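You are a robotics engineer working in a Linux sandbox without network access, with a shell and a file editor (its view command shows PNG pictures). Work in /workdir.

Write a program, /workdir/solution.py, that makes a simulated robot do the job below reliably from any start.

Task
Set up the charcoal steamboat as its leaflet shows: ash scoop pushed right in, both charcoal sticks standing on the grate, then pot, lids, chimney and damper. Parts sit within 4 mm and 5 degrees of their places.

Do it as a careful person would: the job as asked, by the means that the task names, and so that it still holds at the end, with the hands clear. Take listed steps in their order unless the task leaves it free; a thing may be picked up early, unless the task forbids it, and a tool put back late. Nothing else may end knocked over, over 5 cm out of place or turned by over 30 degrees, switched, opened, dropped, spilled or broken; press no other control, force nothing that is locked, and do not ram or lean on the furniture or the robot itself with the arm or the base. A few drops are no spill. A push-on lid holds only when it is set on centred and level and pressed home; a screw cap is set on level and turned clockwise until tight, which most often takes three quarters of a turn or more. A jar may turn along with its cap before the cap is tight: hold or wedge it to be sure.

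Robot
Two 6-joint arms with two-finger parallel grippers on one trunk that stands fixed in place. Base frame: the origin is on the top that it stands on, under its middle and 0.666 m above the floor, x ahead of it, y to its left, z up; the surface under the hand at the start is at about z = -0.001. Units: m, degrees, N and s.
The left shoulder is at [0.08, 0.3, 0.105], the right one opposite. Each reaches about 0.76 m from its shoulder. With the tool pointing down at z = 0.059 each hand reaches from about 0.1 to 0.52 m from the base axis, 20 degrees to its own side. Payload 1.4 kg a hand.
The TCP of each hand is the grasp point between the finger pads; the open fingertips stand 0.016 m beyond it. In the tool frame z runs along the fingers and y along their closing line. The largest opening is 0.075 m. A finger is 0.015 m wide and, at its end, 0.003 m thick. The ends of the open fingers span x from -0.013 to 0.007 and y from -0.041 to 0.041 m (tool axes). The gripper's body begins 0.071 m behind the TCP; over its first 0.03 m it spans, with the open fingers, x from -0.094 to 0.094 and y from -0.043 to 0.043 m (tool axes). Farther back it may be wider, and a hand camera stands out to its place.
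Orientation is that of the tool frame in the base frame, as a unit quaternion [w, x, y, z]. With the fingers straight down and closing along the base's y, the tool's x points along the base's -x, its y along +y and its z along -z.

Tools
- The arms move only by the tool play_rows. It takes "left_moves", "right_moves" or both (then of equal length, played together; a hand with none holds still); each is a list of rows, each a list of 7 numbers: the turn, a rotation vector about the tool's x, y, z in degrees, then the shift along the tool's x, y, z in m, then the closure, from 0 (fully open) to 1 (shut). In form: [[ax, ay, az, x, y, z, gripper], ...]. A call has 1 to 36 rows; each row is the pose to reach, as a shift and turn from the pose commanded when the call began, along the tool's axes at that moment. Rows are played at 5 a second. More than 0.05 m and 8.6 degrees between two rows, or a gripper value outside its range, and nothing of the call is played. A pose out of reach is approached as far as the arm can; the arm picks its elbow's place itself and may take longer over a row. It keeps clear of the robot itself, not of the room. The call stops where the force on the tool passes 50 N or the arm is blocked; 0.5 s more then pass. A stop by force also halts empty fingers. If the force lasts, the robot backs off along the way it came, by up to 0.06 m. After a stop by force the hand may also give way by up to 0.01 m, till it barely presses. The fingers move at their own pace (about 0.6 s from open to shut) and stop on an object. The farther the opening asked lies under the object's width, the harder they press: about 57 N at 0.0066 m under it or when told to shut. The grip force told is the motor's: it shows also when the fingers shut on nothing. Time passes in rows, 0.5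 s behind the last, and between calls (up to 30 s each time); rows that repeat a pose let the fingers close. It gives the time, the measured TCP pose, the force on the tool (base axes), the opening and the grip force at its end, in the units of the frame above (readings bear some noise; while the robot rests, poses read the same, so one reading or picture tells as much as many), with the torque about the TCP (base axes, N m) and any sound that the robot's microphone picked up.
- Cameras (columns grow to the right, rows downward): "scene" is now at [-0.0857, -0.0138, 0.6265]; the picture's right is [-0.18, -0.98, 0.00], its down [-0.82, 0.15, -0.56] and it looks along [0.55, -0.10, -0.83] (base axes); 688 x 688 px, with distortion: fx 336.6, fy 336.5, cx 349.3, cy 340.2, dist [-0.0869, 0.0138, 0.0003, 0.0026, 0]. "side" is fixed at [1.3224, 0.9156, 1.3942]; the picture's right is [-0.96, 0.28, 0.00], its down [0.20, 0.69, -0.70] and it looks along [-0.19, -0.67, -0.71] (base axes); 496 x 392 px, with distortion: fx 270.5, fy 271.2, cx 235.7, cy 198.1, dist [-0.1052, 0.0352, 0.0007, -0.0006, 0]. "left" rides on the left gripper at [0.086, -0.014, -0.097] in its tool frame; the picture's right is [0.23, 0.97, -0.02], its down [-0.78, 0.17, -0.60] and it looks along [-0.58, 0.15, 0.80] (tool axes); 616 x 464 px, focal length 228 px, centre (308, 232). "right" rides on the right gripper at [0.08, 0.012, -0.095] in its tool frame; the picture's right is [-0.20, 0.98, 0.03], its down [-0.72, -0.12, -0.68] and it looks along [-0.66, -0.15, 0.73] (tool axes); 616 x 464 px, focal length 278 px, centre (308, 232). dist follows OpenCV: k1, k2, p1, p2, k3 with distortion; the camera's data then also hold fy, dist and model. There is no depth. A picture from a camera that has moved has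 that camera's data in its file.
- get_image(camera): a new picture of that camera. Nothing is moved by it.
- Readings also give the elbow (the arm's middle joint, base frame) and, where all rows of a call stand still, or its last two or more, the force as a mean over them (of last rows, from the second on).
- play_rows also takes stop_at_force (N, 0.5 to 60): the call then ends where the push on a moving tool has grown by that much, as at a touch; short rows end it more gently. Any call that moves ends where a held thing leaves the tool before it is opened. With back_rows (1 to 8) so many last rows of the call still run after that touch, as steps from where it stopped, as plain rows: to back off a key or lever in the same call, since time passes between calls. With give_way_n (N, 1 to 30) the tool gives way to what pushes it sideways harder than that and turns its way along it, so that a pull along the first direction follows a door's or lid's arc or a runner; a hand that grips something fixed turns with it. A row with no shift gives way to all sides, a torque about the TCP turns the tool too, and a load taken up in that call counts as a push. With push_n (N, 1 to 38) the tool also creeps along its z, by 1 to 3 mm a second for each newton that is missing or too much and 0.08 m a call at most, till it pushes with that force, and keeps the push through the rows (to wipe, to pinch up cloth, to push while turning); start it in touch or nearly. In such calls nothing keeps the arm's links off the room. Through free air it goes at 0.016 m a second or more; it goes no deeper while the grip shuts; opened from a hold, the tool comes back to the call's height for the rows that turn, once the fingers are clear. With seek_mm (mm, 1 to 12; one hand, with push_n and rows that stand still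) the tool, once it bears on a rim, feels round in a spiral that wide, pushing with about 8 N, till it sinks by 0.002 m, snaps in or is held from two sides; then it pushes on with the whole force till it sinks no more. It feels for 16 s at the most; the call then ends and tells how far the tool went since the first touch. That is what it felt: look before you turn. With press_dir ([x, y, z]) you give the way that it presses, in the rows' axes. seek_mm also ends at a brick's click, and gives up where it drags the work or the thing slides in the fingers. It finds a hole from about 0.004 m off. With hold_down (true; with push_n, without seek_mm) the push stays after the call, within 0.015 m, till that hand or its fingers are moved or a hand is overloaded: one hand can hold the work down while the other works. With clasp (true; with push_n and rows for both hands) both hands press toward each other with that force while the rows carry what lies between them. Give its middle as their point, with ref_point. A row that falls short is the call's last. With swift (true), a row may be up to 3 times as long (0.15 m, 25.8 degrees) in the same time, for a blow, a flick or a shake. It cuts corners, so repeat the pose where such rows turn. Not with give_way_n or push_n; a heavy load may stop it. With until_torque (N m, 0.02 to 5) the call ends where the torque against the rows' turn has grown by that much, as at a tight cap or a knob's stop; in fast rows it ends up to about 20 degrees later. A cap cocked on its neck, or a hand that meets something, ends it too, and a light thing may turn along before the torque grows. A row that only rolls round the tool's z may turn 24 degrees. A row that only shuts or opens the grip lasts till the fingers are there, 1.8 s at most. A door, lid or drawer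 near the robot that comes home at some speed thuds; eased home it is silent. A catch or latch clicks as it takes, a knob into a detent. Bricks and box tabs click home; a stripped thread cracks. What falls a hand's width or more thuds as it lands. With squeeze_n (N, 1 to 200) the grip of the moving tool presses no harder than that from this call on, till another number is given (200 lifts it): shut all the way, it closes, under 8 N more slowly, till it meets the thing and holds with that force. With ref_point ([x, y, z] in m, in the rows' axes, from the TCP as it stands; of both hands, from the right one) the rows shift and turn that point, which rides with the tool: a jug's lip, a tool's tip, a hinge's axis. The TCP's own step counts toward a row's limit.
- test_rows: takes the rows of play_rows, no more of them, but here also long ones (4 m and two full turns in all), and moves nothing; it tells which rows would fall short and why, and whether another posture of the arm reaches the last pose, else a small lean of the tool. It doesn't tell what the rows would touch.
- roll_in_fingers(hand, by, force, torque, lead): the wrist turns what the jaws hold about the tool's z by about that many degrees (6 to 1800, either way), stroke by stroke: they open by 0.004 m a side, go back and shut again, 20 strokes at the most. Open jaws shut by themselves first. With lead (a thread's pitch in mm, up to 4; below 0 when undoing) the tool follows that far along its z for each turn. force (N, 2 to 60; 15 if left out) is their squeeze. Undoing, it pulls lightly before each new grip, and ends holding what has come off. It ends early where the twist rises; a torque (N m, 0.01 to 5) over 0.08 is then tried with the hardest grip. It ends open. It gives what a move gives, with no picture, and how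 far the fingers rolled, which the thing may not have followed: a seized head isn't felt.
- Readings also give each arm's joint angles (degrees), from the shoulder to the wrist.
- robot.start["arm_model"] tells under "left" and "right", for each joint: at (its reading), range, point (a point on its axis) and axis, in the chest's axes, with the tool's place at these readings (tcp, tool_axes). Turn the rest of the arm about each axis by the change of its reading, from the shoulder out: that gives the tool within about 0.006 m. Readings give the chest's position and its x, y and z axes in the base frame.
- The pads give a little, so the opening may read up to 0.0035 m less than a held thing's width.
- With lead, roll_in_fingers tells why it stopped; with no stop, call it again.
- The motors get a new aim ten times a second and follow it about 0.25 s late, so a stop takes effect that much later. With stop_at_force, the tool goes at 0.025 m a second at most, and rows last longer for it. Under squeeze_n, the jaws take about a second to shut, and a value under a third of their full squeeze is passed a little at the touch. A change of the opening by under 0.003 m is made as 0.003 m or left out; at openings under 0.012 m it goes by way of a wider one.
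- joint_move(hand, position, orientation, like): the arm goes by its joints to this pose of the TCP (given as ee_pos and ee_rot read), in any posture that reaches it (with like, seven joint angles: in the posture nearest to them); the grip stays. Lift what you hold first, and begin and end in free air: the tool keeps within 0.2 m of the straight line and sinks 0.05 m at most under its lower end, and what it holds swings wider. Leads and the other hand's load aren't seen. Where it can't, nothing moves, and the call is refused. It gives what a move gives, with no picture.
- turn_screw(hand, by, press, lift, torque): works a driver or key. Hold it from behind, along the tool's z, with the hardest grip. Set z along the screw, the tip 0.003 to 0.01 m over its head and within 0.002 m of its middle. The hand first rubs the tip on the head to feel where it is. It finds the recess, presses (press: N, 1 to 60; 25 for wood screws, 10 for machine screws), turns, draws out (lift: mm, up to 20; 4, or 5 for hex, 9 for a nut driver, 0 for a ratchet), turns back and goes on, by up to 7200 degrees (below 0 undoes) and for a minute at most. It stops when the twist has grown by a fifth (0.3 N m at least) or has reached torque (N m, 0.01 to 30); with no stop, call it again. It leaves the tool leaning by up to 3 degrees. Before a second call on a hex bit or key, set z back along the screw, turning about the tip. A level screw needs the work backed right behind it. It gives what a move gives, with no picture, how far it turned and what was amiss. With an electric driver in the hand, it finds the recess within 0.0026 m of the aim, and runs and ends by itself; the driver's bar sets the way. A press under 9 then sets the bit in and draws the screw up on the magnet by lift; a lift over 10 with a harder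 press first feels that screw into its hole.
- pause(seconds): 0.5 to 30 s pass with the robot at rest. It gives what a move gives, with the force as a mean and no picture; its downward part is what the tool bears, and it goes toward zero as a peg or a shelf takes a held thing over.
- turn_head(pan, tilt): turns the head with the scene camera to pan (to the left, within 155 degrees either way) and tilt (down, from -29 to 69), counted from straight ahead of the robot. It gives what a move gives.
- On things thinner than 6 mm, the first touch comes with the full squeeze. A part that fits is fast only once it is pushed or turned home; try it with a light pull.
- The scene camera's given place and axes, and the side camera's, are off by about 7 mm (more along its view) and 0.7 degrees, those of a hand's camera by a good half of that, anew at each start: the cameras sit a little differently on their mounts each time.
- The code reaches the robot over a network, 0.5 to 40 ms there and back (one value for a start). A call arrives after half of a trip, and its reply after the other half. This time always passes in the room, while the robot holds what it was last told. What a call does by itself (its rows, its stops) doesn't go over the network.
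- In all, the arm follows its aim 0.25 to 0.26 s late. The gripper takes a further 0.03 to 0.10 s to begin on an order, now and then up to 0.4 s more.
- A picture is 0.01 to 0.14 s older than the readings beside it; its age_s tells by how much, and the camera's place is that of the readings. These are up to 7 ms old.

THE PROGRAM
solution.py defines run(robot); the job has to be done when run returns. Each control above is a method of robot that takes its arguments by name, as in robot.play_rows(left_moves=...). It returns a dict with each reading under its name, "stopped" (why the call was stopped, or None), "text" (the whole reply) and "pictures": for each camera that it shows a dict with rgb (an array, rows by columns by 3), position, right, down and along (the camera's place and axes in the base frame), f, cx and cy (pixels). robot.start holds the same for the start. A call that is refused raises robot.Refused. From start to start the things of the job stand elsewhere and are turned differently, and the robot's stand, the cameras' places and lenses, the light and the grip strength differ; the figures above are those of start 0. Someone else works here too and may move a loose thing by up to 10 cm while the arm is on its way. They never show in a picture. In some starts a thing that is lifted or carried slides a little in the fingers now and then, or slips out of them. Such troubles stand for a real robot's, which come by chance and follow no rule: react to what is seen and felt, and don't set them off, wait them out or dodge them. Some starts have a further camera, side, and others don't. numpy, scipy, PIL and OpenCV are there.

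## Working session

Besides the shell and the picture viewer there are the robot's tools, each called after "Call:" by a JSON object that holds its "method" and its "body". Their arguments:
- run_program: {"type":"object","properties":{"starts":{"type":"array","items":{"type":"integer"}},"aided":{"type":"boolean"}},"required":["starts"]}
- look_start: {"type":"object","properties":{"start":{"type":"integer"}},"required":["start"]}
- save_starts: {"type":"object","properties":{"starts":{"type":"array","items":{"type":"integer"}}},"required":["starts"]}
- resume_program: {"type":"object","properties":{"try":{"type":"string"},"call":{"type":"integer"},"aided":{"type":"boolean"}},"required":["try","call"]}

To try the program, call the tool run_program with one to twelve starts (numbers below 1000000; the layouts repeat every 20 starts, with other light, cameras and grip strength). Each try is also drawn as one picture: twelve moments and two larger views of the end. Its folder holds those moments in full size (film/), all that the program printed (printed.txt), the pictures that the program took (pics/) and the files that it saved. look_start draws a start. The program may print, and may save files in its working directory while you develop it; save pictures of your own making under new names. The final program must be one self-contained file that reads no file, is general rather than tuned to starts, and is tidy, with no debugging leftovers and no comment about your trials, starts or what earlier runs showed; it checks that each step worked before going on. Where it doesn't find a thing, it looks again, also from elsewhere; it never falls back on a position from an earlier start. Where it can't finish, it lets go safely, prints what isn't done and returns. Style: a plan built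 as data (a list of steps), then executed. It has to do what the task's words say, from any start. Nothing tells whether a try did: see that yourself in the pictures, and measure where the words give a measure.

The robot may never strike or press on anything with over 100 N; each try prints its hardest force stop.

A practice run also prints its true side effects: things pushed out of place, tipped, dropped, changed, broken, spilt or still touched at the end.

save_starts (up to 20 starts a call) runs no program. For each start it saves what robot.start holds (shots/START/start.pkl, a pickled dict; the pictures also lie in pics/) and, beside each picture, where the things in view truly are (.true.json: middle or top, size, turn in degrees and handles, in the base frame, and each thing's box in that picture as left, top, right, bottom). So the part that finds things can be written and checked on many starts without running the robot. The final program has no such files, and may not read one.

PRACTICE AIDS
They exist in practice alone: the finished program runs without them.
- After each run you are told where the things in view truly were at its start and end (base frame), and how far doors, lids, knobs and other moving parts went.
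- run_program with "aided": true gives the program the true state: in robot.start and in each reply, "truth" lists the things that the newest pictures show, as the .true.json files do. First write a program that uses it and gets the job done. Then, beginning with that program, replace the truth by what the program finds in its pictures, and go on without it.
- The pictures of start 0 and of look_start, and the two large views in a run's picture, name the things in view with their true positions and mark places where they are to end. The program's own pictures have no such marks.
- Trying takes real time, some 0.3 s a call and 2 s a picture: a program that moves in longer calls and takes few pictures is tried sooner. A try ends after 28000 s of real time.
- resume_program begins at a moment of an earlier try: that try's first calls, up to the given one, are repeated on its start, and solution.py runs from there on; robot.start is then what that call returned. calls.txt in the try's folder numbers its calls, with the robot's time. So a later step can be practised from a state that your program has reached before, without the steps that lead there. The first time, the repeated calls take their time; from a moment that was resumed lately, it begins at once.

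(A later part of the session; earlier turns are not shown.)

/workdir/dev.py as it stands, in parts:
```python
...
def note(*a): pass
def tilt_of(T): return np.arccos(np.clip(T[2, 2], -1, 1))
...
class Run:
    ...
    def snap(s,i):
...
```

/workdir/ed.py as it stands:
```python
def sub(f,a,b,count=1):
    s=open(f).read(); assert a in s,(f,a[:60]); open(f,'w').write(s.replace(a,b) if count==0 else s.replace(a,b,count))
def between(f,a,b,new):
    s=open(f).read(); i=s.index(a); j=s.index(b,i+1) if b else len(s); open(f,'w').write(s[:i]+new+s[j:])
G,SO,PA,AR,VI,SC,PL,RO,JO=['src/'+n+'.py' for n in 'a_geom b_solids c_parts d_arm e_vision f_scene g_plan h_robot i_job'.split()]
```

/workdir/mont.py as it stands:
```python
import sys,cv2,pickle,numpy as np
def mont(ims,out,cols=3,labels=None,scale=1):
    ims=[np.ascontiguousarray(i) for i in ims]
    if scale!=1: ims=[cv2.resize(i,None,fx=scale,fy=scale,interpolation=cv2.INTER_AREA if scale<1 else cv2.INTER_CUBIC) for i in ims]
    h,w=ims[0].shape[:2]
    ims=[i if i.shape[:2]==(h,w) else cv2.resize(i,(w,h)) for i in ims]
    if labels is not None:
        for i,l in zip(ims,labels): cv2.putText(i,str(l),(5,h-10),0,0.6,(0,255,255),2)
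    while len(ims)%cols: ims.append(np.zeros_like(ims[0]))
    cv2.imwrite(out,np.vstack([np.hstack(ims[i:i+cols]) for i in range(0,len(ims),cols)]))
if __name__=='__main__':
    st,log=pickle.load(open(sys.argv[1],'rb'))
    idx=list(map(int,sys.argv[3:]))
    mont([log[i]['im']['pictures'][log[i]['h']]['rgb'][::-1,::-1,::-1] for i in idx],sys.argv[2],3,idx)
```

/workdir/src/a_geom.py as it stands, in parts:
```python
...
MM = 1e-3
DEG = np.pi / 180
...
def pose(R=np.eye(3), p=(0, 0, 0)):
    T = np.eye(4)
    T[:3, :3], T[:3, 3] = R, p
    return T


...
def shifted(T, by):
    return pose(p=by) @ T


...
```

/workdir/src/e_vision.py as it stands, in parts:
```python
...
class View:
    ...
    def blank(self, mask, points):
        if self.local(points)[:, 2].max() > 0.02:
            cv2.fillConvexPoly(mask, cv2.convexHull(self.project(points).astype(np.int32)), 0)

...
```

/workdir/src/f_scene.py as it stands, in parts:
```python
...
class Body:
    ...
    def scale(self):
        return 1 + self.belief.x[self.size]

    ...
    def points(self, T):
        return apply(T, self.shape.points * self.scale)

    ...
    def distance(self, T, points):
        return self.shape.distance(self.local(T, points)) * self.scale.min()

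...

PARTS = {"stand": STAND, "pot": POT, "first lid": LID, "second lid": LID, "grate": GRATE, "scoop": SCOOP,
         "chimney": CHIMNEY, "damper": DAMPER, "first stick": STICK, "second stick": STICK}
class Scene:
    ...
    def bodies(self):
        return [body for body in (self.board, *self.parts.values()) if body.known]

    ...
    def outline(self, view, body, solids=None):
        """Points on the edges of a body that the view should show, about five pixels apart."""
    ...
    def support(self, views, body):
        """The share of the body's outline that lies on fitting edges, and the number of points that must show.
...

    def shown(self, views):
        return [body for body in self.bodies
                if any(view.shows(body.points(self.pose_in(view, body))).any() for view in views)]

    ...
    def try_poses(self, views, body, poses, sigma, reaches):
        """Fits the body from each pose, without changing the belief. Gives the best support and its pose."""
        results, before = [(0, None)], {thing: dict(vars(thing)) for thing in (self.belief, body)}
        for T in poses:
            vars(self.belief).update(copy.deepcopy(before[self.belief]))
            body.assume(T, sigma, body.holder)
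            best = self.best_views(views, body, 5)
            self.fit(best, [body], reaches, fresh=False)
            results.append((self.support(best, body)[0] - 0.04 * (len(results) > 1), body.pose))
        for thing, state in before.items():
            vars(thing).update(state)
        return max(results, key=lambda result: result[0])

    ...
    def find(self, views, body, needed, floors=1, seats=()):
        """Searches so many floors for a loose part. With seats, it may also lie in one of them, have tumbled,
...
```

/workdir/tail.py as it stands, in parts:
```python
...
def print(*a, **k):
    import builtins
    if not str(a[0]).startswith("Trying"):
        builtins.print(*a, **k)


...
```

View /workdir/v/a.png

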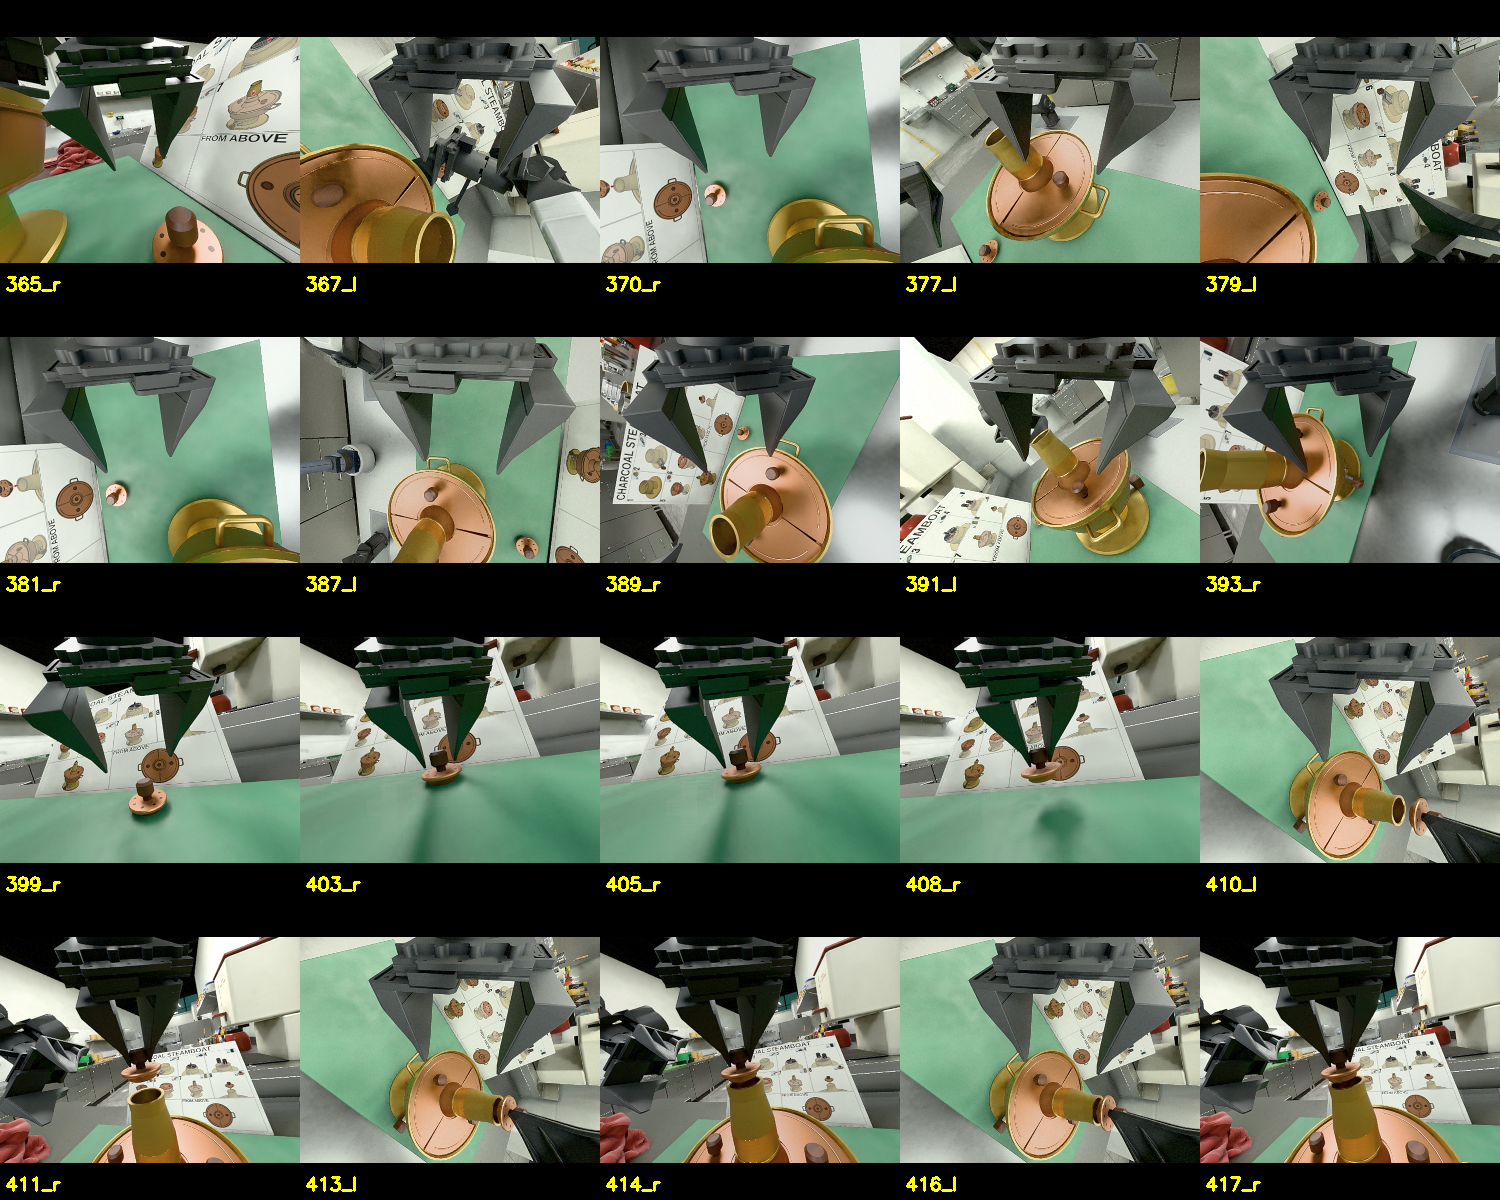

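```bash
cd /workdir && cat > t34.py <<'EOF'
from dev import *
# search for the damper in views taken while the chimney goes on, with the true damper masked out
for a in sys.argv[1:]:
    R=Run(a); idx=[i for i,s in enumerate(R.snaps) if s[0]==1 and len(s[3])==2 and s[2].parts['chimney'].holder and s[2].parts['first lid'].base and s[2].parts['second lid'].base]
    i=next(k for k in range(idx[-1]+1,len(R.snaps)) if R.snaps[k][0]==1)
    sc,views=R.snap(i); d=sc.parts['damper']
    for v in views: v.blank(v.free,d.middle+1.5*(d.points(d.pose)-d.middle))
    seat=shifted(sc.parts['chimney'].pose,64.3*MM*d.scale[2]*Z); t=time.process_time(); out=[]
    for needed in (0.72,0.5):
        ok=sc.find(views,d,needed,None,[seat]); out.append((d.middle-sc.parts['pot'].pose[:3,3]).round(3)/MM if ok else None)
    print(a,out,f'{time.process_time()-t:.0f}s',flush=True)
EOF
(python t34.py 64 65 73 75 > v/t34a.txt 2>&1 &); python t34.py 78 63 74 67; sleep 25; cat v/t34a.txt
```

```text
78 [None, array([-9., 53., 70.])] 12s
63 [None, array([ 37., -65.,  79.])] 11s
74 [None, None] 13s
67 [None, array([-38.,  36.,  71.])] 11s
64 [array([-2., 57., 66.]), array([-2., 57., 66.])] 11s
65 [None, None] 11s
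73 [None, array([ 0., 53., 67.])] 12s
75 [None, None] 12s
```

```bash
cd /workdir && cat > e2.py <<'EOF'
from ed import *
sub(SC,'''    def shown(self, views):
''','''    def mistaken(self, views, body):
        """Tells whether much of a loose body's outline belongs to another part, as one knob looks like the next."""
        points = np.vstack([self.outline(view, body).points for view in views])
        return any((part.distance(part.pose, points) < 2 * MM).sum() > 0.6 * len(points)
                   for part in self.bodies[1:] if part is not body and not part.holder)

    def shown(self, views):
''')
sub(SC,'''            results.append((self.support(best, body)[0] - 0.04 * (len(results) > 1), body.pose))
''','''            share = self.support(best, body)[0]
            if share > 0.4: note("  try", body.name, f"{share:.2f}", body.middle / MM, tilt_of(body.pose) / DEG, [f"{max((part.distance(part.pose, np.vstack([self.outline(view, body).points for view in best])) < g * MM).mean() for part in self.bodies[1:] if part is not body and not part.holder):.2f}" for g in (2, 3, 4)], self.support(best, body)[1])  # DEV
            if share > 0.4 and not body.holder and self.mistaken(best, body):
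                share = 0
            results.append((share - 0.04 * (len(results) > 1), body.pose))
''')
EOF
python e2.py; sed -i 's/^for a in sys.argv\[1:\]:/def note(*a):\n    if a[0]=="  try" and float(a[2])>.5: print(*a[2:3],(a[3]-sc.parts["pot"].pose[:3,3]\/MM).round(),round(a[4]),*a[5:])\nimport dev; dev.note=note\nfor a in sys.argv[1:]:/' t34.py; (python t34.py 64 65 73 75 > v/t34a.txt 2>&1 &); python t34.py 78 63 74 67; sleep 15; cat v/t34a.txt
```

```text
0.51 [-18.  54.  71.] 123 ['0.13', '0.17', '0.21'] 44
0.61 [ -0. -58.  67.] 7 ['0.32', '0.59', '0.72'] 55
0.57 [-23.  -5.  56.] 16 ['0.42', '0.48', '0.55'] 31
0.64 [-5. 54. 69.] 26 ['0.11', '0.21', '0.27'] 54
0.54 [-1. 64. 72.] 138 ['0.19', '0.19', '0.19'] 69
0.55 [-10.  55.  73.] 114 ['0.10', '0.17', '0.21'] 42
0.56 [ -0. -58.  67.] 6 ['0.24', '0.39', '0.69'] 55
0.56 [-8. 52. 72.] 24 ['0.20', '0.25', '0.31'] 64
0.67 [-9. 53. 70.] 108 ['0.08', '0.17', '0.21'] 31
0.52 [-1. 64. 71.] 138 ['0.16', '0.17', '0.17'] 67
0.52 [-14.  36.  61.] 131 ['0.14', '0.19', '0.30'] 25
0.51 [-18.  54.  71.] 123 ['0.13', '0.17', '0.21'] 44
0.61 [ -0. -58.  67.] 7 ['0.32', '0.59', '0.72'] 55
0.57 [-23.  -5.  56.] 16 ['0.42', '0.48', '0.55'] 31
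0.64 [-5. 54. 69.] 26 ['0.11', '0.21', '0.27'] 54
0.54 [-1. 64. 72.] 138 ['0.19', '0.19', '0.19'] 69
0.55 [-10.  55.  73.] 114 ['0.10', '0.17', '0.21'] 42
0.56 [ -0. -58.  67.] 6 ['0.24', '0.39', '0.69'] 55
0.56 [-8. 52. 72.] 24 ['0.20', '0.25', '0.31'] 64
0.67 [-9. 53. 70.] 108 ['0.08', '0.17', '0.21'] 31
0.52 [-1. 64. 71.] 138 ['0.16', '0.17', '0.17'] 67
0.52 [-14.  36.  61.] 131 ['0.14', '0.19', '0.30'] 25
78 [None, array([-9., 53., 70.])] 20s
0.78 [ 37. -65.  79.] 122 ['0.13', '0.15', '0.16'] 11
0.64 [ 36. -65.  79.] 122 ['0.15', '0.16', '0.19'] 19
0.58 [ 265. -100.  -49.] 13 ['0.00', '0.00', '0.00'] 45
0.74 [ 41. -60.  78.] 110 ['0.04', '0.04', '0.09'] 17
0.57 [ 39. -75.  82.] 103 ['0.03', '0.05', '0.09'] 31
0.59 [ 39. -69.  83.] 93 ['0.02', '0.03', '0.05'] 27
0.78 [ 37. -65.  79.] 122 ['0.13', '0.15', '0.16'] 11
0.64 [ 36. -65.  79.] 122 ['0.15', '0.16', '0.19'] 19
0.58 [ 265. -100.  -49.] 13 ['0.00', '0.00', '0.00'] 45
0.74 [ 41. -60.  78.] 110 ['0.04', '0.04', '0.09'] 17
0.57 [ 39. -75.  82.] 103 ['0.03', '0.05', '0.09'] 31
0.59 [ 39. -69.  83.] 93 ['0.02', '0.03', '0.05'] 27
63 [None, array([ 37., -65.,  79.])] 16s
0.54 [-24.  56.  78.] 118 ['0.09', '0.12', '0.19'] 44
0.54 [-23.  54.  78.] 125 ['0.12', '0.16', '0.23'] 49
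0.54 [-24.  56.  78.] 118 ['0.09', '0.12', '0.19'] 44
0.54 [-23.  54.  78.] 125 ['0.12', '0.16', '0.23'] 49
74 [None, None] 17s
0.62 [-36.  34.  73.] 123 ['0.07', '0.11', '0.13'] 9
0.52 [255. -81. -29.] 135 ['0.00', '0.00', '0.00'] 54
0.73 [-38.  36.  71.] 125 ['0.13', '0.13', '0.16'] 6
0.57 [ 42. -69.  70.] 99 ['0.05', '0.07', '0.11'] 11
0.66 [-34.  31.  75.] 128 ['0.04', '0.06', '0.11'] 9
0.62 [-36.  34.  73.] 123 ['0.07', '0.11', '0.13'] 9
0.52 [255. -81. -29.] 135 ['0.00', '0.00', '0.00'] 54
0.73 [-38.  36.  71.] 125 ['0.13', '0.13', '0.16'] 6
0.57 [ 42. -69.  70.] 99 ['0.05', '0.07', '0.11'] 11
0.66 [-34.  31.  75.] 128 ['0.04', '0.06', '0.11'] 9
67 [None, array([-38.,  36.,  71.])] 15s
0.62 [ 11. -56.  75.] 123 ['0.11', '0.14', '0.27'] 11
0.74 [-5. 51. 73.] 121 ['0.16', '0.19', '0.20'] 40
0.54 [ 242. -110.  -42.] 13 ['0.00', '0.00', '0.00'] 94
0.91 [-2. 57. 66.] 4 ['1.00', '1.00', '1.00'] 64
0.81 [-10. -67.  76.] 122 ['0.08', '0.12', '0.15'] 9
0.61 [ 14. -56.  74.] 119 ['0.26', '0.34', '0.38'] 12
0.65 [-4. 55. 68.] 3 ['0.47', '0.68', '0.88'] 61
0.81 [-10. -67.  76.] 122 ['0.09', '0.12', '0.15'] 9
0.73 [-3. 50. 72.] 122 ['0.14', '0.18', '0.19'] 37
0.62 [ 11. -56.  75.] 123 ['0.11', '0.14', '0.27'] 11
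0.74 [-5. 51. 73.] 121 ['0.16', '0.19', '0.20'] 40
0.54 [ 242. -110.  -42.] 13 ['0.00', '0.00', '0.00'] 94
0.91 [-2. 57. 66.] 4 ['1.00', '1.00', '1.00'] 64
0.81 [-10. -67.  76.] 122 ['0.08', '0.12', '0.15'] 9
0.61 [ 14. -56.  74.] 119 ['0.26', '0.34', '0.38'] 12
0.65 [-4. 55. 68.] 3 ['0.47', '0.68', '0.88'] 61
0.81 [-10. -67.  76.] 122 ['0.09', '0.12', '0.15'] 9
0.73 [-3. 50. 72.] 122 ['0.14', '0.18', '0.19'] 37
64 [array([-10., -67.,  76.]), array([-10., -67.,  76.])] 19s
0.52 [-12.  67.  92.] 123 ['0.08', '0.10', '0.12'] 41
0.51 [-11.  67.  91.] 122 ['0.08', '0.12', '0.14'] 42
0.54 [ 59.  12. 103.] 20 ['0.00', '0.00', '0.00'] 34
0.53 [-8. 61. 90.] 114 ['0.04', '0.08', '0.08'] 41
0.52 [-12.  67.  92.] 123 ['0.08', '0.10', '0.12'] 41
0.51 [-11.  67.  91.] 122 ['0.08', '0.12', '0.14'] 42
0.54 [ 59.  12. 103.] 20 ['0.00', '0.00', '0.00'] 34
0.53 [-8. 61. 90.] 114 ['0.04', '0.08', '0.08'] 41
65 [None, None] 15s
0.54 [-4. 51. 72.] 0 ['0.15', '0.18', '0.19'] 64
0.52 [-4. 51. 72.] 0 ['0.15', '0.17', '0.18'] 64
0.54 [-4. 51. 73.] 2 ['0.16', '0.18', '0.20'] 64
0.54 [ -5. -59.  62.] 19 ['0.76', '0.78', '0.81'] 25
0.66 [-0. 54. 68.] 100 ['0.22', '0.26', '0.28'] 24
0.63 [41. 12. 70.] 126 ['0.12', '0.14', '0.19'] 8
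0.54 [ 3. 58. 60.] 105 ['0.16', '0.27', '0.36'] 37
0.54 [-3. 51. 73.] 1 ['0.15', '0.18', '0.19'] 63
0.54 [ -5. -59.  62.] 19 ['0.76', '0.78', '0.81'] 25
0.65 [41. 12. 69.] 128 ['0.12', '0.14', '0.19'] 8
0.80 [ 0. 53. 67.] 100 ['0.18', '0.21', '0.23'] 17
0.54 [-4. 51. 72.] 0 ['0.15', '0.18', '0.19'] 64
0.52 [-4. 51. 72.] 0 ['0.15', '0.17', '0.18'] 64
0.54 [-4. 51. 73.] 2 ['0.16', '0.18', '0.20'] 64
0.54 [ -5. -59.  62.] 19 ['0.76', '0.78', '0.81'] 25
0.66 [-0. 54. 68.] 100 ['0.22', '0.26', '0.28'] 24
0.63 [41. 12. 70.] 126 ['0.12', '0.14', '0.19'] 8
0.54 [ 3. 58. 60.] 105 ['0.16', '0.27', '0.36'] 37
0.54 [-3. 51. 73.] 1 ['0.15', '0.18', '0.19'] 63
0.54 [ -5. -59.  62.] 19 ['0.76', '0.78', '0.81'] 25
0.65 [41. 12. 69.] 128 ['0.12', '0.14', '0.19'] 8
0.80 [ 0. 53. 67.] 100 ['0.18', '0.21', '0.23'] 17
73 [None, array([ 0., 53., 67.])] 21s
0.57 [68. 47. 94.] 30 ['0.00', '0.00', '0.00'] 56
0.56 [66. 48. 95.] 30 ['0.00', '0.00', '0.00'] 56
0.57 [68. 47. 94.] 30 ['0.00', '0.00', '0.00'] 56
0.56 [66. 48. 95.] 30 ['0.00', '0.00', '0.00'] 56
75 [None, None] 15s
```

```bash
cd /workdir && md5sum solution.py old/final_021.py && diff -r src old/src_021; wc -l src/*.py solution.py; cat t34.py
```

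```text
e61e58ec7c3fbdd2f1b8198aa3e01836  solution.py
e61e58ec7c3fbdd2f1b8198aa3e01836  old/final_021.py
diff -r src/f_scene.py old/src_021/f_scene.py
300,305d299
<     def mistaken(self, views, body):
<         """Tells whether much of a loose body's outline belongs to another part, as one knob looks like the next."""
<         points = np.vstack([self.outline(view, body).points for view in views])
<         return any((part.distance(part.pose, points) < 2 * MM).sum() > 0.6 * len(points)
<                    for part in self.bodies[1:] if part is not body and not part.holder)
< 
391,395c385
<             share = self.support(best, body)[0]
<             if share > 0.4: note("  try", body.name, f"{share:.2f}", body.middle / MM, tilt_of(body.pose) / DEG, [f"{max((part.distance(part.pose, np.vstack([self.outline(view, body).points for view in best])) < g * MM).mean() for part in self.bodies[1:] if part is not body and not part.holder):.2f}" for g in (2, 3, 4)], self.support(best, body)[1])  # DEV
<             if share > 0.4 and not body.holder and self.mistaken(best, body):
<                 share = 0
<             results.append((share - 0.04 * (len(results) > 1), body.pose))
---
>             results.append((self.support(best, body)[0] - 0.04 * (len(results) > 1), body.pose))
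   110 src/a_geom.py
   150 src/b_solids.py
   106 src/c_parts.py
   116 src/d_arm.py
   168 src/e_vision.py
   476 src/f_scene.py
   306 src/g_plan.py
   193 src/h_robot.py
   402 src/i_job.py
  1997 solution.py
  4024 total
from dev import *
# search for the damper in views taken while the chimney goes on, with the true damper masked out
def note(*a):
    if a[0]=="  try" and float(a[2])>.5: print(*a[2:3],(a[3]-sc.parts["pot"].pose[:3,3]/MM).round(),round(a[4]),*a[5:])
import dev; dev.note=note
for a in sys.argv[1:]:
    R=Run(a); idx=[i for i,s in enumerate(R.snaps) if s[0]==1 and len(s[3])==2 and s[2].parts['chimney'].holder and s[2].parts['first lid'].base and s[2].parts['second lid'].base]
    i=next(k for k in range(idx[-1]+1,len(R.snaps)) if R.snaps[k][0]==1)
    sc,views=R.snap(i); d=sc.parts['damper']
    for v in views: v.blank(v.free,d.middle+1.5*(d.points(d.pose)-d.middle))
    seat=shifted(sc.parts['chimney'].pose,64.3*MM*d.scale[2]*Z); t=time.process_time(); out=[]
    for needed in (0.72,0.5):
        ok=sc.find(views,d,needed,None,[seat]); out.append((d.middle-sc.parts['pot'].pose[:3,3]).round(3)/MM if ok else None)
    print(a,out,f'{time.process_time()-t:.0f}s',flush=True)
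```

```bash
cd /workdir && cat src/f_scene.py
```

```text
# ---------------------------------------------------------------- what is known about the scene

def spread(shift, tilt, yaw, rise=None):
    """Standard deviations of a pose, from mm and degrees."""
    return np.r_[np.array([shift, shift, shift if rise is None else rise]) * MM, np.array([tilt, tilt, yaw]) * DEG]


class Belief:
    """Gaussian belief over all unknowns. `x` is tried out against the evidence, then kept or dropped."""

    def __init__(self):
        self.x, self.mean, self.cov, self.info = np.zeros(0), np.zeros(0), np.zeros((0, 0)), None

    def add(self, sigma):
        block = len(self.x) + np.arange(len(sigma))
        self.x, self.mean, self.cov = (np.pad(a, (0, len(sigma))) for a in (self.x, self.mean, self.cov))
        self.fade(block, 0, sigma)
        return block

    def fade(self, block, kept, sigma):
        """Keeps only a share of what is known about a block, and adds new doubt."""
        self.x[block] *= kept
        self.mean[block] *= kept
        self.cov[block] *= kept
        self.cov[:, block] *= kept
        self.cov[block, block] += np.square(sigma)

    def weigh(self, J, gaps, weights, reach):
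        """Robust least squares of gaps = J @ change, together with what was known before."""
        prior, change = np.linalg.inv(self.cov), np.zeros(len(self.x))
        for share in (1, 0.7, 0.5, 0.4, 0.35, 0.35):
            weighted = J.T * (weights / (1 + ((gaps - J @ change) / (0.5 + share * reach)) ** 2) ** 2)
            self.info = prior + weighted @ J
            change = np.linalg.solve(self.info, weighted @ gaps + prior @ (self.mean - self.x))
        self.x += change

    def drop(self, first):
        """Forgets the unknowns from this one on."""
        self.x, self.mean, self.cov = self.x[:first], self.mean[:first], self.cov[:first, :first]

    def keep(self):
        cov = np.linalg.inv(self.info)
        self.mean, self.cov = self.x.copy(), (cov + cov.T) / 2


Stance = collections.namedtuple("Stance", "joints opening play")
Outline = collections.namedtuple("Outline", "points pixels normals inner outer faint")
JOINT_PLAY = np.full(6, 0.17 * DEG)
SLIDE = np.r_[np.array([3, 0.6, 3]) * MM, np.array([1.2, 5, 1.2]) * DEG]
PUSHED = spread(6, 0.05, 1.5, 0.1)
NUDGED = spread(6, 0.1, 6, 0.2)
CREEP = np.r_[np.array([0.4, 0.2, 0.4]) * MM, np.array([0.5, 0.7, 0.5]) * DEG]


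class ArmModel:
    """Where an arm and its camera truly are for given readings: the base, the joints' zeros and
    the camera's mount are off by unknown amounts, and the joints have some play."""

    def __init__(self, belief, hand, mount):
        self.belief, self.hand, self.mount, self.gains = belief, hand, mount, np.ones(3, np.float32)
        self.base_error = belief.add(spread(9, 0.8, 0.5))
        self.zeros = belief.add(np.array([0.4, 0.8, 1.3, 3, 2.5, 2.5]) * DEG)
        self.mount_error = belief.add(spread(0.8, 0.35, 0.35))
        self.play = belief.add(JOINT_PLAY)

    @property
    def base(self):
        return shifted(BASE[self.hand], -7 * MM * Z) @ nudge(self.belief.x[self.base_error])

    def offsets(self, play):
        return self.belief.x[self.zeros] + self.belief.x[play]

    def frames(self, stance):
        return chain(self.base, stance.joints + self.offsets(stance.play))

    def joints(self, tools):
        """The readings at which the tool truly has these poses."""
        return joints_for(self.base, tools) - self.offsets(self.play)

    def screws(self, stance):
        frames, S = self.frames(stance), np.zeros((6, len(self.belief.x)))
        S[:, self.base_error] = screws(self.base)
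        S[:, self.zeros] = S[:, stance.play] = np.array([screws(T)[:, 3:] @ a for T, a in zip(frames, AXES)]).T
        return S


class Body:
    """A part and what is believed about its pose: in the world, or in the tool frame of the hand that holds it.
    A part with a base moves along with that base. A suspect part may have been moved.
    The world's z counts from the top of the board."""

    def __init__(self, belief, name, shape, size):
        self.belief, self.name, self.shape, self.size = belief, name, shape, size
        self.block, self.holder, self.base = belief.add(np.ones(6)), None, None
        self.known = self.suspect = False
        self.pivot = self.anchor = np.eye(4)

    @property
    def scale(self):
        return 1 + self.belief.x[self.size]

    @property
    def hinge(self):
        return self.base.pose @ self.pivot if self.base else self.pivot

    @property
    def pose(self):
        return self.hinge @ nudge(self.belief.x[self.block]) @ self.anchor

    @property
    def middle(self):
        return apply(self.pose, self.shape.middle * self.scale)

    @property
    def spheres(self):
        points = self.shape.sparse * self.scale
        return np.c_[points, np.full(len(points), 2 * MM)]

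    def assume(self, T, sigma, holder=None, base=None):
        hinge = np.eye(4) if holder else pose(p=apply(T, self.shape.middle * self.scale))
        self.pivot, self.anchor = inverse(base.pose) @ hinge if base else hinge, inverse(hinge) @ T
        self.known, self.holder, self.base = True, holder, base
        self.belief.fade(self.block, 0, sigma)

    def doubt(self, sigma):
        self.belief.fade(self.block, 1, sigma)

    def screws(self, frame):
        S = self.base.screws(frame) if self.base else np.zeros((6, len(self.belief.x)))
        S[:, self.block] = screws(frame @ self.hinge @ pose(p=self.belief.x[self.block[:3]]))
        return S

    def points(self, T):
        return apply(T, self.shape.points * self.scale)

    def local(self, T, points):
        return (points - T[:3, 3]) @ T[:3, :3] / self.scale

    def distance(self, T, points):
        return self.shape.distance(self.local(T, points)) * self.scale.min()

    def flips(self):
        """Poses in its own frame that leave the part as it is, end for end."""
        return [np.eye(4), pose(turn(X * np.pi), 2 * self.shape.middle * self.scale)][:1 + self.shape.reversible]

    def alike(self, T):
        """Poses that can't be told from T."""
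        yaws = np.arange(0, 2 * np.pi - DEG, self.shape.period or 30 * DEG)
        return [T @ flat_pose(0 * Z, yaw) @ flip for flip in self.flips() for yaw in yaws]

    def nearest_rest(self, T):
        """The way of lying that is nearest to T, followed by those through which the part is righted."""
        return max(([R @ alike for R in poses] for poses, _ in self.shape.rests for alike in self.alike(np.eye(4))),
                   key=lambda poses: poses[0][2, :3] @ T[2, :3])

    def lying(self, rest):
        """The rest pose at true size, with its middle over the origin and its underside at z = 0."""
        middle = apply(rest, self.shape.middle * self.scale)
        return shifted(rest, -np.r_[middle[:2], self.points(rest)[:, 2].min()])

    def tipping(self, rest, slant):
        """The move, in the part's own frame, that tips it over its edge from the rest to the slant."""
        before, after = self.points(self.lying(rest)), self.points(self.lying(slant))
        edge = after[:, 2].argmin()
        return inverse(self.lying(rest)) @ shifted(self.lying(slant), (before - after)[edge] * [1, 1, 0])

    def level_edges(self, T):
        """Points and tangents of the level edges that show from above."""
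        eye = self.local(T, T[:3, 3] + 2 * Z)
        rows = np.vstack([solid.edges(eye, self.shape.radius / 6) for solid in self.shape.solids])
        rows = rows[self.shape.cast(eye, unit(rows[:, :3] - eye))[0] > norm(rows[:, :3] - eye) - MM]
        points, tangents = apply(T, rows[:, :3] * self.scale), unit(rows[:, 3:6]) @ T[:3, :3].T
        level = np.abs(tangents[:, 2]) < 0.7
        return points[level], tangents[level]


PARTS = {"stand": STAND, "pot": POT, "first lid": LID, "second lid": LID, "grate": GRATE, "scoop": SCOOP,
         "chimney": CHIMNEY, "damper": DAMPER, "first stick": STICK, "second stick": STICK}


class Scene:
    """Fits the parts' shapes, the arms' errors and the common sizes to the edges in the pictures."""

    def __init__(self, mounts):
        belief = self.belief = Belief()
        self.arms = {hand: ArmModel(belief, hand, mounts[hand]) for hand in HANDS}
        size = belief.add([0.06, 0.12])[[0, 0, 1]]
        self.parts = {name: Body(belief, name, shape, size) for name, shape in PARTS.items()}
        self.board = Body(belief, "board", BOARD, belief.add([0.1, 0.1, 0.1]))

    @property
    def bodies(self):
        return [body for body in (self.board, *self.parts.values()) if body.known]

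    @property
    def table_height(self):
        return BOARD.low[2] * self.board.scale[2]

    def held(self, hand):
        return next((body for body in self.bodies if body.holder == hand), None)

    def beyond_board(self, points):
        """How far points lie outside the board, along its length and its depth."""
        return (np.abs(self.board.local(self.board.pose, points)) - BOARD.high)[..., :2] * self.board.scale[:2]

    def pose_in(self, view, body):
        return self.arms[body.holder].frames(view.stances[body.holder])[6] @ body.pose if body.holder else body.pose

    def aim(self, view):
        """Sets the view's camera and blanks out the robot. Gives the camera's screws."""
        arm, stance = self.arms[view.hand], view.stances[view.hand]
        tool, S = arm.frames(stance)[6], arm.screws(stance)
        S[:, arm.mount_error] = screws(tool)
        view.camera = tool @ nudge(self.belief.x[arm.mount_error]) @ arm.mount
        view.free[1:-1, 1:-1] = 1
        for hand, stance in view.stances.items():
            frames = self.arms[hand].frames(stance)
            for piece in [PALM] + [p for piece in FINGER_PIECES for p in both_fingers(piece, stance.opening)]:
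                view.blank(view.free, apply(frames[6], piece))
            for link in LINK_BEADS if hand != view.hand else (1,):
                spheres = moved_beads(frames[link], LINK_BEADS[link])
                depths = view.local(spheres[:, :3])[:, 2]
                for centre, depth, radius in zip(view.project(spheres[:, :3]), depths, spheres[:, 3]):
                    if depth > 0.06:
                        cv2.circle(view.free, centre.astype(int).tolist(), int(view.f * radius / depth), 0, -1)
        view.free = cv2.erode(view.free, np.ones((7, 7), np.uint8))
        return S

    def cast(self, view, rays):
        depth, material = np.full(len(rays), np.inf), np.full(len(rays), ANY)
        for body in self.bodies:
            T = self.pose_in(view, body)
            t, met = body.shape.cast(body.local(T, view.camera[:3, 3]), rays @ T[:3, :3] / body.scale)
            depth, material = np.minimum(t, depth), np.where(t < depth, met, material)
        return depth, material

    def outline(self, view, body, solids=None):
        """Points on the edges of a body that the view should show, about five pixels apart."""
        T, eye = self.pose_in(view, body), view.camera[:3, 3]
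        local_eye = body.local(T, eye)
        step = (2 + 30 * min(body.shape.radius, 0.25)) * max(norm(local_eye - body.shape.middle), 0.1) / view.f
        rows = np.vstack([solid.edges(local_eye, step) for solid in solids or body.shape.solids])
        rows = rows[view.shows(apply(T, rows[:, :3] * body.scale))]
        points = apply(T, rows[:, :3] * body.scale)
        pixels, normals = view.project(points), view.normals(points, rows[:, 3:6] * body.scale @ T[:3, :3].T)
        outward = view.project(points + unit(rows[:, 6:9]) @ T[:3, :3].T * 1e-4) - pixels
        normals[(outward * normals).sum(1) < 0] *= -1
        depth, material = self.cast(view, view.rays(np.vstack([pixels, pixels + 2 * normals])))
        shown = depth[:len(rows)] > norm(points - eye) - 1.5 * MM
        inner, outer = rows[:, 9].astype(int), material[len(rows):]
        return Outline(*(a[shown] for a in (points, pixels, normals, inner, outer, (inner == outer) | (inner == ANY))))

    def evidence(self, view, body, camera_screws, reach):
        """For each outline point: how the unknowns move it, its gap to the picture's edge, its weight, its reach."""
        line, T = self.outline(view, body), self.pose_in(view, body)
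        if len(line.points) < 4:
            return None
        p = view.local(line.points)
        pull = np.c_[line.normals, -(line.normals * p[:, :2]).sum(1) / p[:, 2]] * view.f / p[:, 2:]
        pull = pull @ view.camera[:3, :3].T
        S = body.screws(T @ inverse(body.pose)) - camera_screws
        if body.holder:
            S += self.arms[body.holder].screws(view.stances[body.holder])
        J = np.c_[pull, np.cross(line.points, pull)] @ S
        for k, column in zip(body.size, (pull @ T[:3, :3] * body.local(T, line.points)).T):
            J[:, k] += column
        reach = np.minimum(reach, 2 + 3 * np.sqrt((J @ self.belief.cov * J).sum(1)))
        trust = np.where(line.faint, np.where(reach < 4.5, 0.4, 0.04), 1)
        reach = np.where(line.faint, np.minimum(reach, 1 + 1.2 * MM * view.f / p[:, 2]), reach)
        gaps, good = view.find_edges(line.pixels, line.normals, line.inner, line.outer, reach)
        good = good * trust
        variance = 0.4 ** 2 + (0.3 * MM * view.f / p[:, 2]) ** 2 + (0.05 * reach) ** 2
        return J, gaps, good / variance / max(1, good.sum() / 20), reach

    def fit(self, views, bodies, reaches, fresh=True):
        """Moves the belief until the outlines meet the edges. Cameras move along only in fresh views."""
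        for reach in reaches:
            found = [(np.zeros((0, len(self.belief.x))), [], [], [])]
            for view in views:
                S = self.aim(view) if fresh else np.zeros((6, len(self.belief.x)))
                found += filter(None, (self.evidence(view, body, S, reach) for body in bodies))
            self.belief.weigh(*map(np.concatenate, zip(*found)))
        for view in views if fresh else ():
            self.aim(view)

    def support(self, views, body):
        """The share of the body's outline that lies on fitting edges, and the number of points that must show.
        Faint edges count only where they are met."""
        met, faint = [], []
        for view in views:
            line = self.outline(view, body)
            met.append(ramp(view.edge_quality(line, 1.5), 0.04, 0.25))
            faint.append(line.faint)
        met, faint = np.concatenate(met), np.concatenate(faint)
        bonus = 0.5 * met[faint].sum()
        return (met[~faint].sum() + bonus) / ((~faint).sum() + bonus + 4), (~faint).sum()

    def mistaken(self, views, body):
        """Tells whether much of a loose body's outline belongs to another part, as one knob looks like the next."""
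        points = np.vstack([self.outline(view, body).points for view in views])
        return any((part.distance(part.pose, points) < 2 * MM).sum() > 0.6 * len(points)
                   for part in self.bodies[1:] if part is not body and not part.holder)

    def shown(self, views):
        return [body for body in self.bodies
                if any(view.shows(body.points(self.pose_in(view, body))).any() for view in views)]

    def track(self, views):
        """Takes in what fresh views show of the known bodies."""
        for body in self.bodies[1:]:
            body.doubt(CREEP if body.holder else spread(0.2, 0.01, 0.1, 0.02))
        for view in views:
            self.aim(view)
        self.fit(views, self.shown(views), (10, 6, 4, 2.5, 2))
        self.belief.keep()

    def watch(self, views):
        """Notes which loose parts the views show in their places, and looks for those that they don't."""
        bases, stand = [body.base for body in self.bodies], self.parts["stand"]
        for body in self.shown(views):
            share, count = self.support(views, body)
            loose = not (body.holder or body.base or body in bases or body is self.board)
            if share > 0.7:
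                body.suspect = False
            elif share < 0.3 and count > 20 and loose and not body.suspect:
                body.suspect = not self.confirm(views, body, PUSHED if body is stand else NUDGED)
                note("  SUSPECT", body.name, share, count, body.suspect)  # DEV
                if body.suspect and body is not stand:
                    self.find(views, body, 0.72)

    def best_turn(self, views, body):
        """The body's pose, turned about its axis to where its handles or marks fit best."""
        T, marks = body.pose, [solid for solid in body.shape.solids if not isinstance(solid, Lathe)]

        def score(turned):
            body.anchor = inverse(body.hinge @ nudge(self.belief.x[body.block])) @ turned
            met = np.concatenate([view.edge_quality(self.outline(view, body, marks), 3) for view in views])
            return met.sum() / (len(met) + 10)

        return max((T @ flat_pose(0 * Z, yaw) for yaw in np.arange(0, body.shape.period, 4 * DEG)), key=score)

    def floors(self, views, shape):
        """Where a loose part may lie, the board first: for each floor a plan of it, its height and its cells."""
        plan, cells = self.plan(views), GroundPlan.cells
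        beyond = self.beyond_board(cells).max(2)
        yield plan, 0, beyond < 0.01
        yield plan, self.table_height, (beyond > 0) & (beyond < 0.2) & (post_gap(cells) > 0.01)
        bearers = [body for body in self.bodies if body.shape.floor and body.shape is not shape and not body.holder]
        plan = self.plan(views, bearers)
        for body in bearers:
            height, radius = np.array(body.shape.floor) * MM * body.scale[[2, 0]]
            yield plan, body.pose[2, 3] + height, norm(cells[..., :2] - body.pose[:2, 3]) < radius

    def guesses(self, plan, body, rests, ground, allowed):
        """Poses in which the body's level edges lie best along those in the plan, where its colour shows."""
        shape, found = body.shape, []
        for poses, period in rests:
            rest = body.lying(poses[0])
            spot = apply(rest, shape.spot * body.scale)
            rest = shifted(rest, np.r_[-spot[:2], ground])
            chosen = np.flatnonzero(allowed & (plan.colours(ground + spot[2])[..., shape.colour] > 0.35))
            points, tangents = body.level_edges(rest)
            best, yaws = np.zeros(allowed.size, np.float32), np.zeros(allowed.size)
            for yaw in np.arange(0, period + 1e-3, max(3 * DEG, 3.5 * MM / shape.radius)):
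                score = plan.agreement(chosen, points @ turn(Z * yaw).T, tangents @ turn(Z * yaw).T)
                better = score > best[chosen]
                best[chosen[better]], yaws[chosen[better]] = score[better], yaw
            peaks = (best == cv2.dilate(best.reshape(allowed.shape), np.ones((7, 7))).ravel()) & (best > 0.03)
            found += sorted(((best[i], flat_pose(plan.cells.reshape(-1, 3)[i], yaws[i]) @ rest)
                             for i in np.flatnonzero(peaks)), key=lambda guess: guess[0])[-3:]
        found.sort(key=lambda guess: -guess[0])
        return [T for score, T in found if score > 0.6 * found[0][0]]

    def best_views(self, views, body, count):
        def worth(view):
            T = self.pose_in(view, body)
            return view.shows(body.points(T)).mean() / norm(view.local(T[:3, 3]))

        return sorted(views, key=worth)[-count:]

    def try_poses(self, views, body, poses, sigma, reaches):
        """Fits the body from each pose, without changing the belief. Gives the best support and its pose."""
        results, before = [(0, None)], {thing: dict(vars(thing)) for thing in (self.belief, body)}
        for T in poses:
            vars(self.belief).update(copy.deepcopy(before[self.belief]))
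            body.assume(T, sigma, body.holder)
            best = self.best_views(views, body, 5)
            self.fit(best, [body], reaches, fresh=False)
            share = self.support(best, body)[0]
            if share > 0.4: note("  try", body.name, f"{share:.2f}", body.middle / MM, tilt_of(body.pose) / DEG, [f"{max((part.distance(part.pose, np.vstack([self.outline(view, body).points for view in best])) < g * MM).mean() for part in self.bodies[1:] if part is not body and not part.holder):.2f}" for g in (2, 3, 4)], self.support(best, body)[1])  # DEV
            if share > 0.4 and not body.holder and self.mistaken(best, body):
                share = 0
            results.append((share - 0.04 * (len(results) > 1), body.pose))
        for thing, state in before.items():
            vars(thing).update(state)
        return max(results, key=lambda result: result[0])

    def confirm(self, views, body, sigma, others=()):
        """Tells whether the views show the part. If it has shifted by about sigma from where it was believed
        to be, or from one of the other poses, the belief follows. A greater shift needs better evidence."""
        share = self.support(views, body)[0]
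        if share < 0.85:
            poses = [body.pose, *(others if share < 0.65 else ())]
            better, T = self.try_poses(views, body, poses, sigma, (16, 10, 6, 3, 2))
            if better and better > max(share, 0.42) + 0.05 + 0.03 * min(norm(twist_between(body.pose, T) / sigma), 5):
                note("  regained", body.name, share, better, twist_between(body.pose, T) / np.repeat([MM, DEG], 3))  # DEV
                body.assume(T, sigma, body.holder, body.base)
                self.fit(views, self.shown(views), (3, 2))
                self.belief.keep()
                snapshot(self, views, 1)  # DEV
        share, count = self.support(views, body)
        return share > 0.4 or count < 12

    def plan(self, views, kept=()):
        """The views without the known parts in them, but for those to be kept."""
        masks = [view.free.copy() for view in views]
        for (view, mask), body in itertools.product(zip(views, masks), self.parts.values()):
            if body.known and body not in kept:
                view.blank(mask, body.points(self.pose_in(view, body)))
        return GroundPlan(views, masks)

    def find(self, views, body, needed, floors=1, seats=()):
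        """Searches so many floors for a loose part. With seats, it may also lie in one of them, have tumbled,
        or lie askew. Tells whether it was found."""
        known, body.known = body.known, False
        best, tried, usual = None, list(seats), 1 + (body.shape is STICK)
        kinds = [(body.shape.rests[:usual], spread(4, 0.1, 8, 0.5), 0),
                 (body.shape.rests[usual:], spread(4, 2, 8, 1), 0.04)]
        for plan, ground, allowed in itertools.islice(self.floors(views, body.shape), floors):
            for rests, sigma, handicap in kinds[:1 + bool(seats)] if best is None or needed < 0.72 else ():
                guesses = self.guesses(plan, body, rests, ground, allowed)
                share, T = self.try_poses(views, body, guesses, sigma, (4, 3, 2))
                if seats and guesses: note("    tried", ground / MM, len(guesses), f"{share:.2f}", share and tilt_of(T) / DEG)  # DEV
                needed, best = (share - handicap, (T, sigma)) if share - handicap > needed else (needed, best)
                tried += guesses
        if seats and (best is None or needed < 0.72):
            share, T = self.try_poses(views, body, tried, spread(6, 8, 8), (14, 10, 6, 3, 2))
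            best = (T, spread(3, 4, 4)) if share > needed + 0.05 else best
        body.known = known
        if best:
            body.assume(*best)
            if body.shape in (POT, STAND):
                body.assume(self.best_turn(self.best_views(views, body, 4), body), best[1])
        return bool(best)

    def survey(self, views):
        """Calibrates both arms and finds what the first round of views shows."""
        for hand, arm in self.arms.items():
            own = [view for view in views if view.hand == hand]
            arm.gains = grey_balance([view.image for view in own])
            for view in own:
                view.image *= arm.gains
            arm.mount = mount_from_fingers(own, arm.mount)
        for view in views:
            self.aim(view)
        plan = self.plan(views)
        green = cv2.morphologyEx(np.uint8(plan.colours(0)[..., GREEN] > 0.4), cv2.MORPH_OPEN, np.ones((11, 11)))
        if not green.any():
            raise Trouble("the board isn't to be seen")
        centre, sides, angle = cv2.minAreaRect(np.float32(plan.cells[green > 0, :2]))
        yaw = wrap((angle + 90 * (sides[0] > sides[1])) * DEG, np.pi) - np.pi / 2
        self.board.assume(flat_pose((*centre, 0), yaw), spread(40, 0.05, 8, 0.05))
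        self.belief.x[self.board.size[:2]] = np.sort(sides)[::-1] / (2 * BOARD.high[:2]) - 1
        stand = self.parts["stand"]
        for body in (stand, self.parts["pot"]):
            blob = cv2.blur(plan.colours(0.03)[..., body.shape.colour], (70, 70))
            blob *= self.beyond_board(plan.cells).max(2) < 0
            body.assume(pose(p=plan.cells.reshape(-1, 3)[blob.argmax()]), spread(40, 0.1, 0.1, 0.2))
        self.fit(views, self.bodies, (40, 28, 18, 10, 6, 3))
        stand.assume(flat_pose(stand.pose[:3, 3] * [1, 1, 0], yaw_of(self.board.pose)), spread(20, 0.1, 0.7, 0.2))
        for body in list(self.parts.values())[1:]:
            self.find(views, body, 0.5, floors=2)
        self.fit(views, self.bodies, (4, 3, 2))
        self.belief.keep()
```

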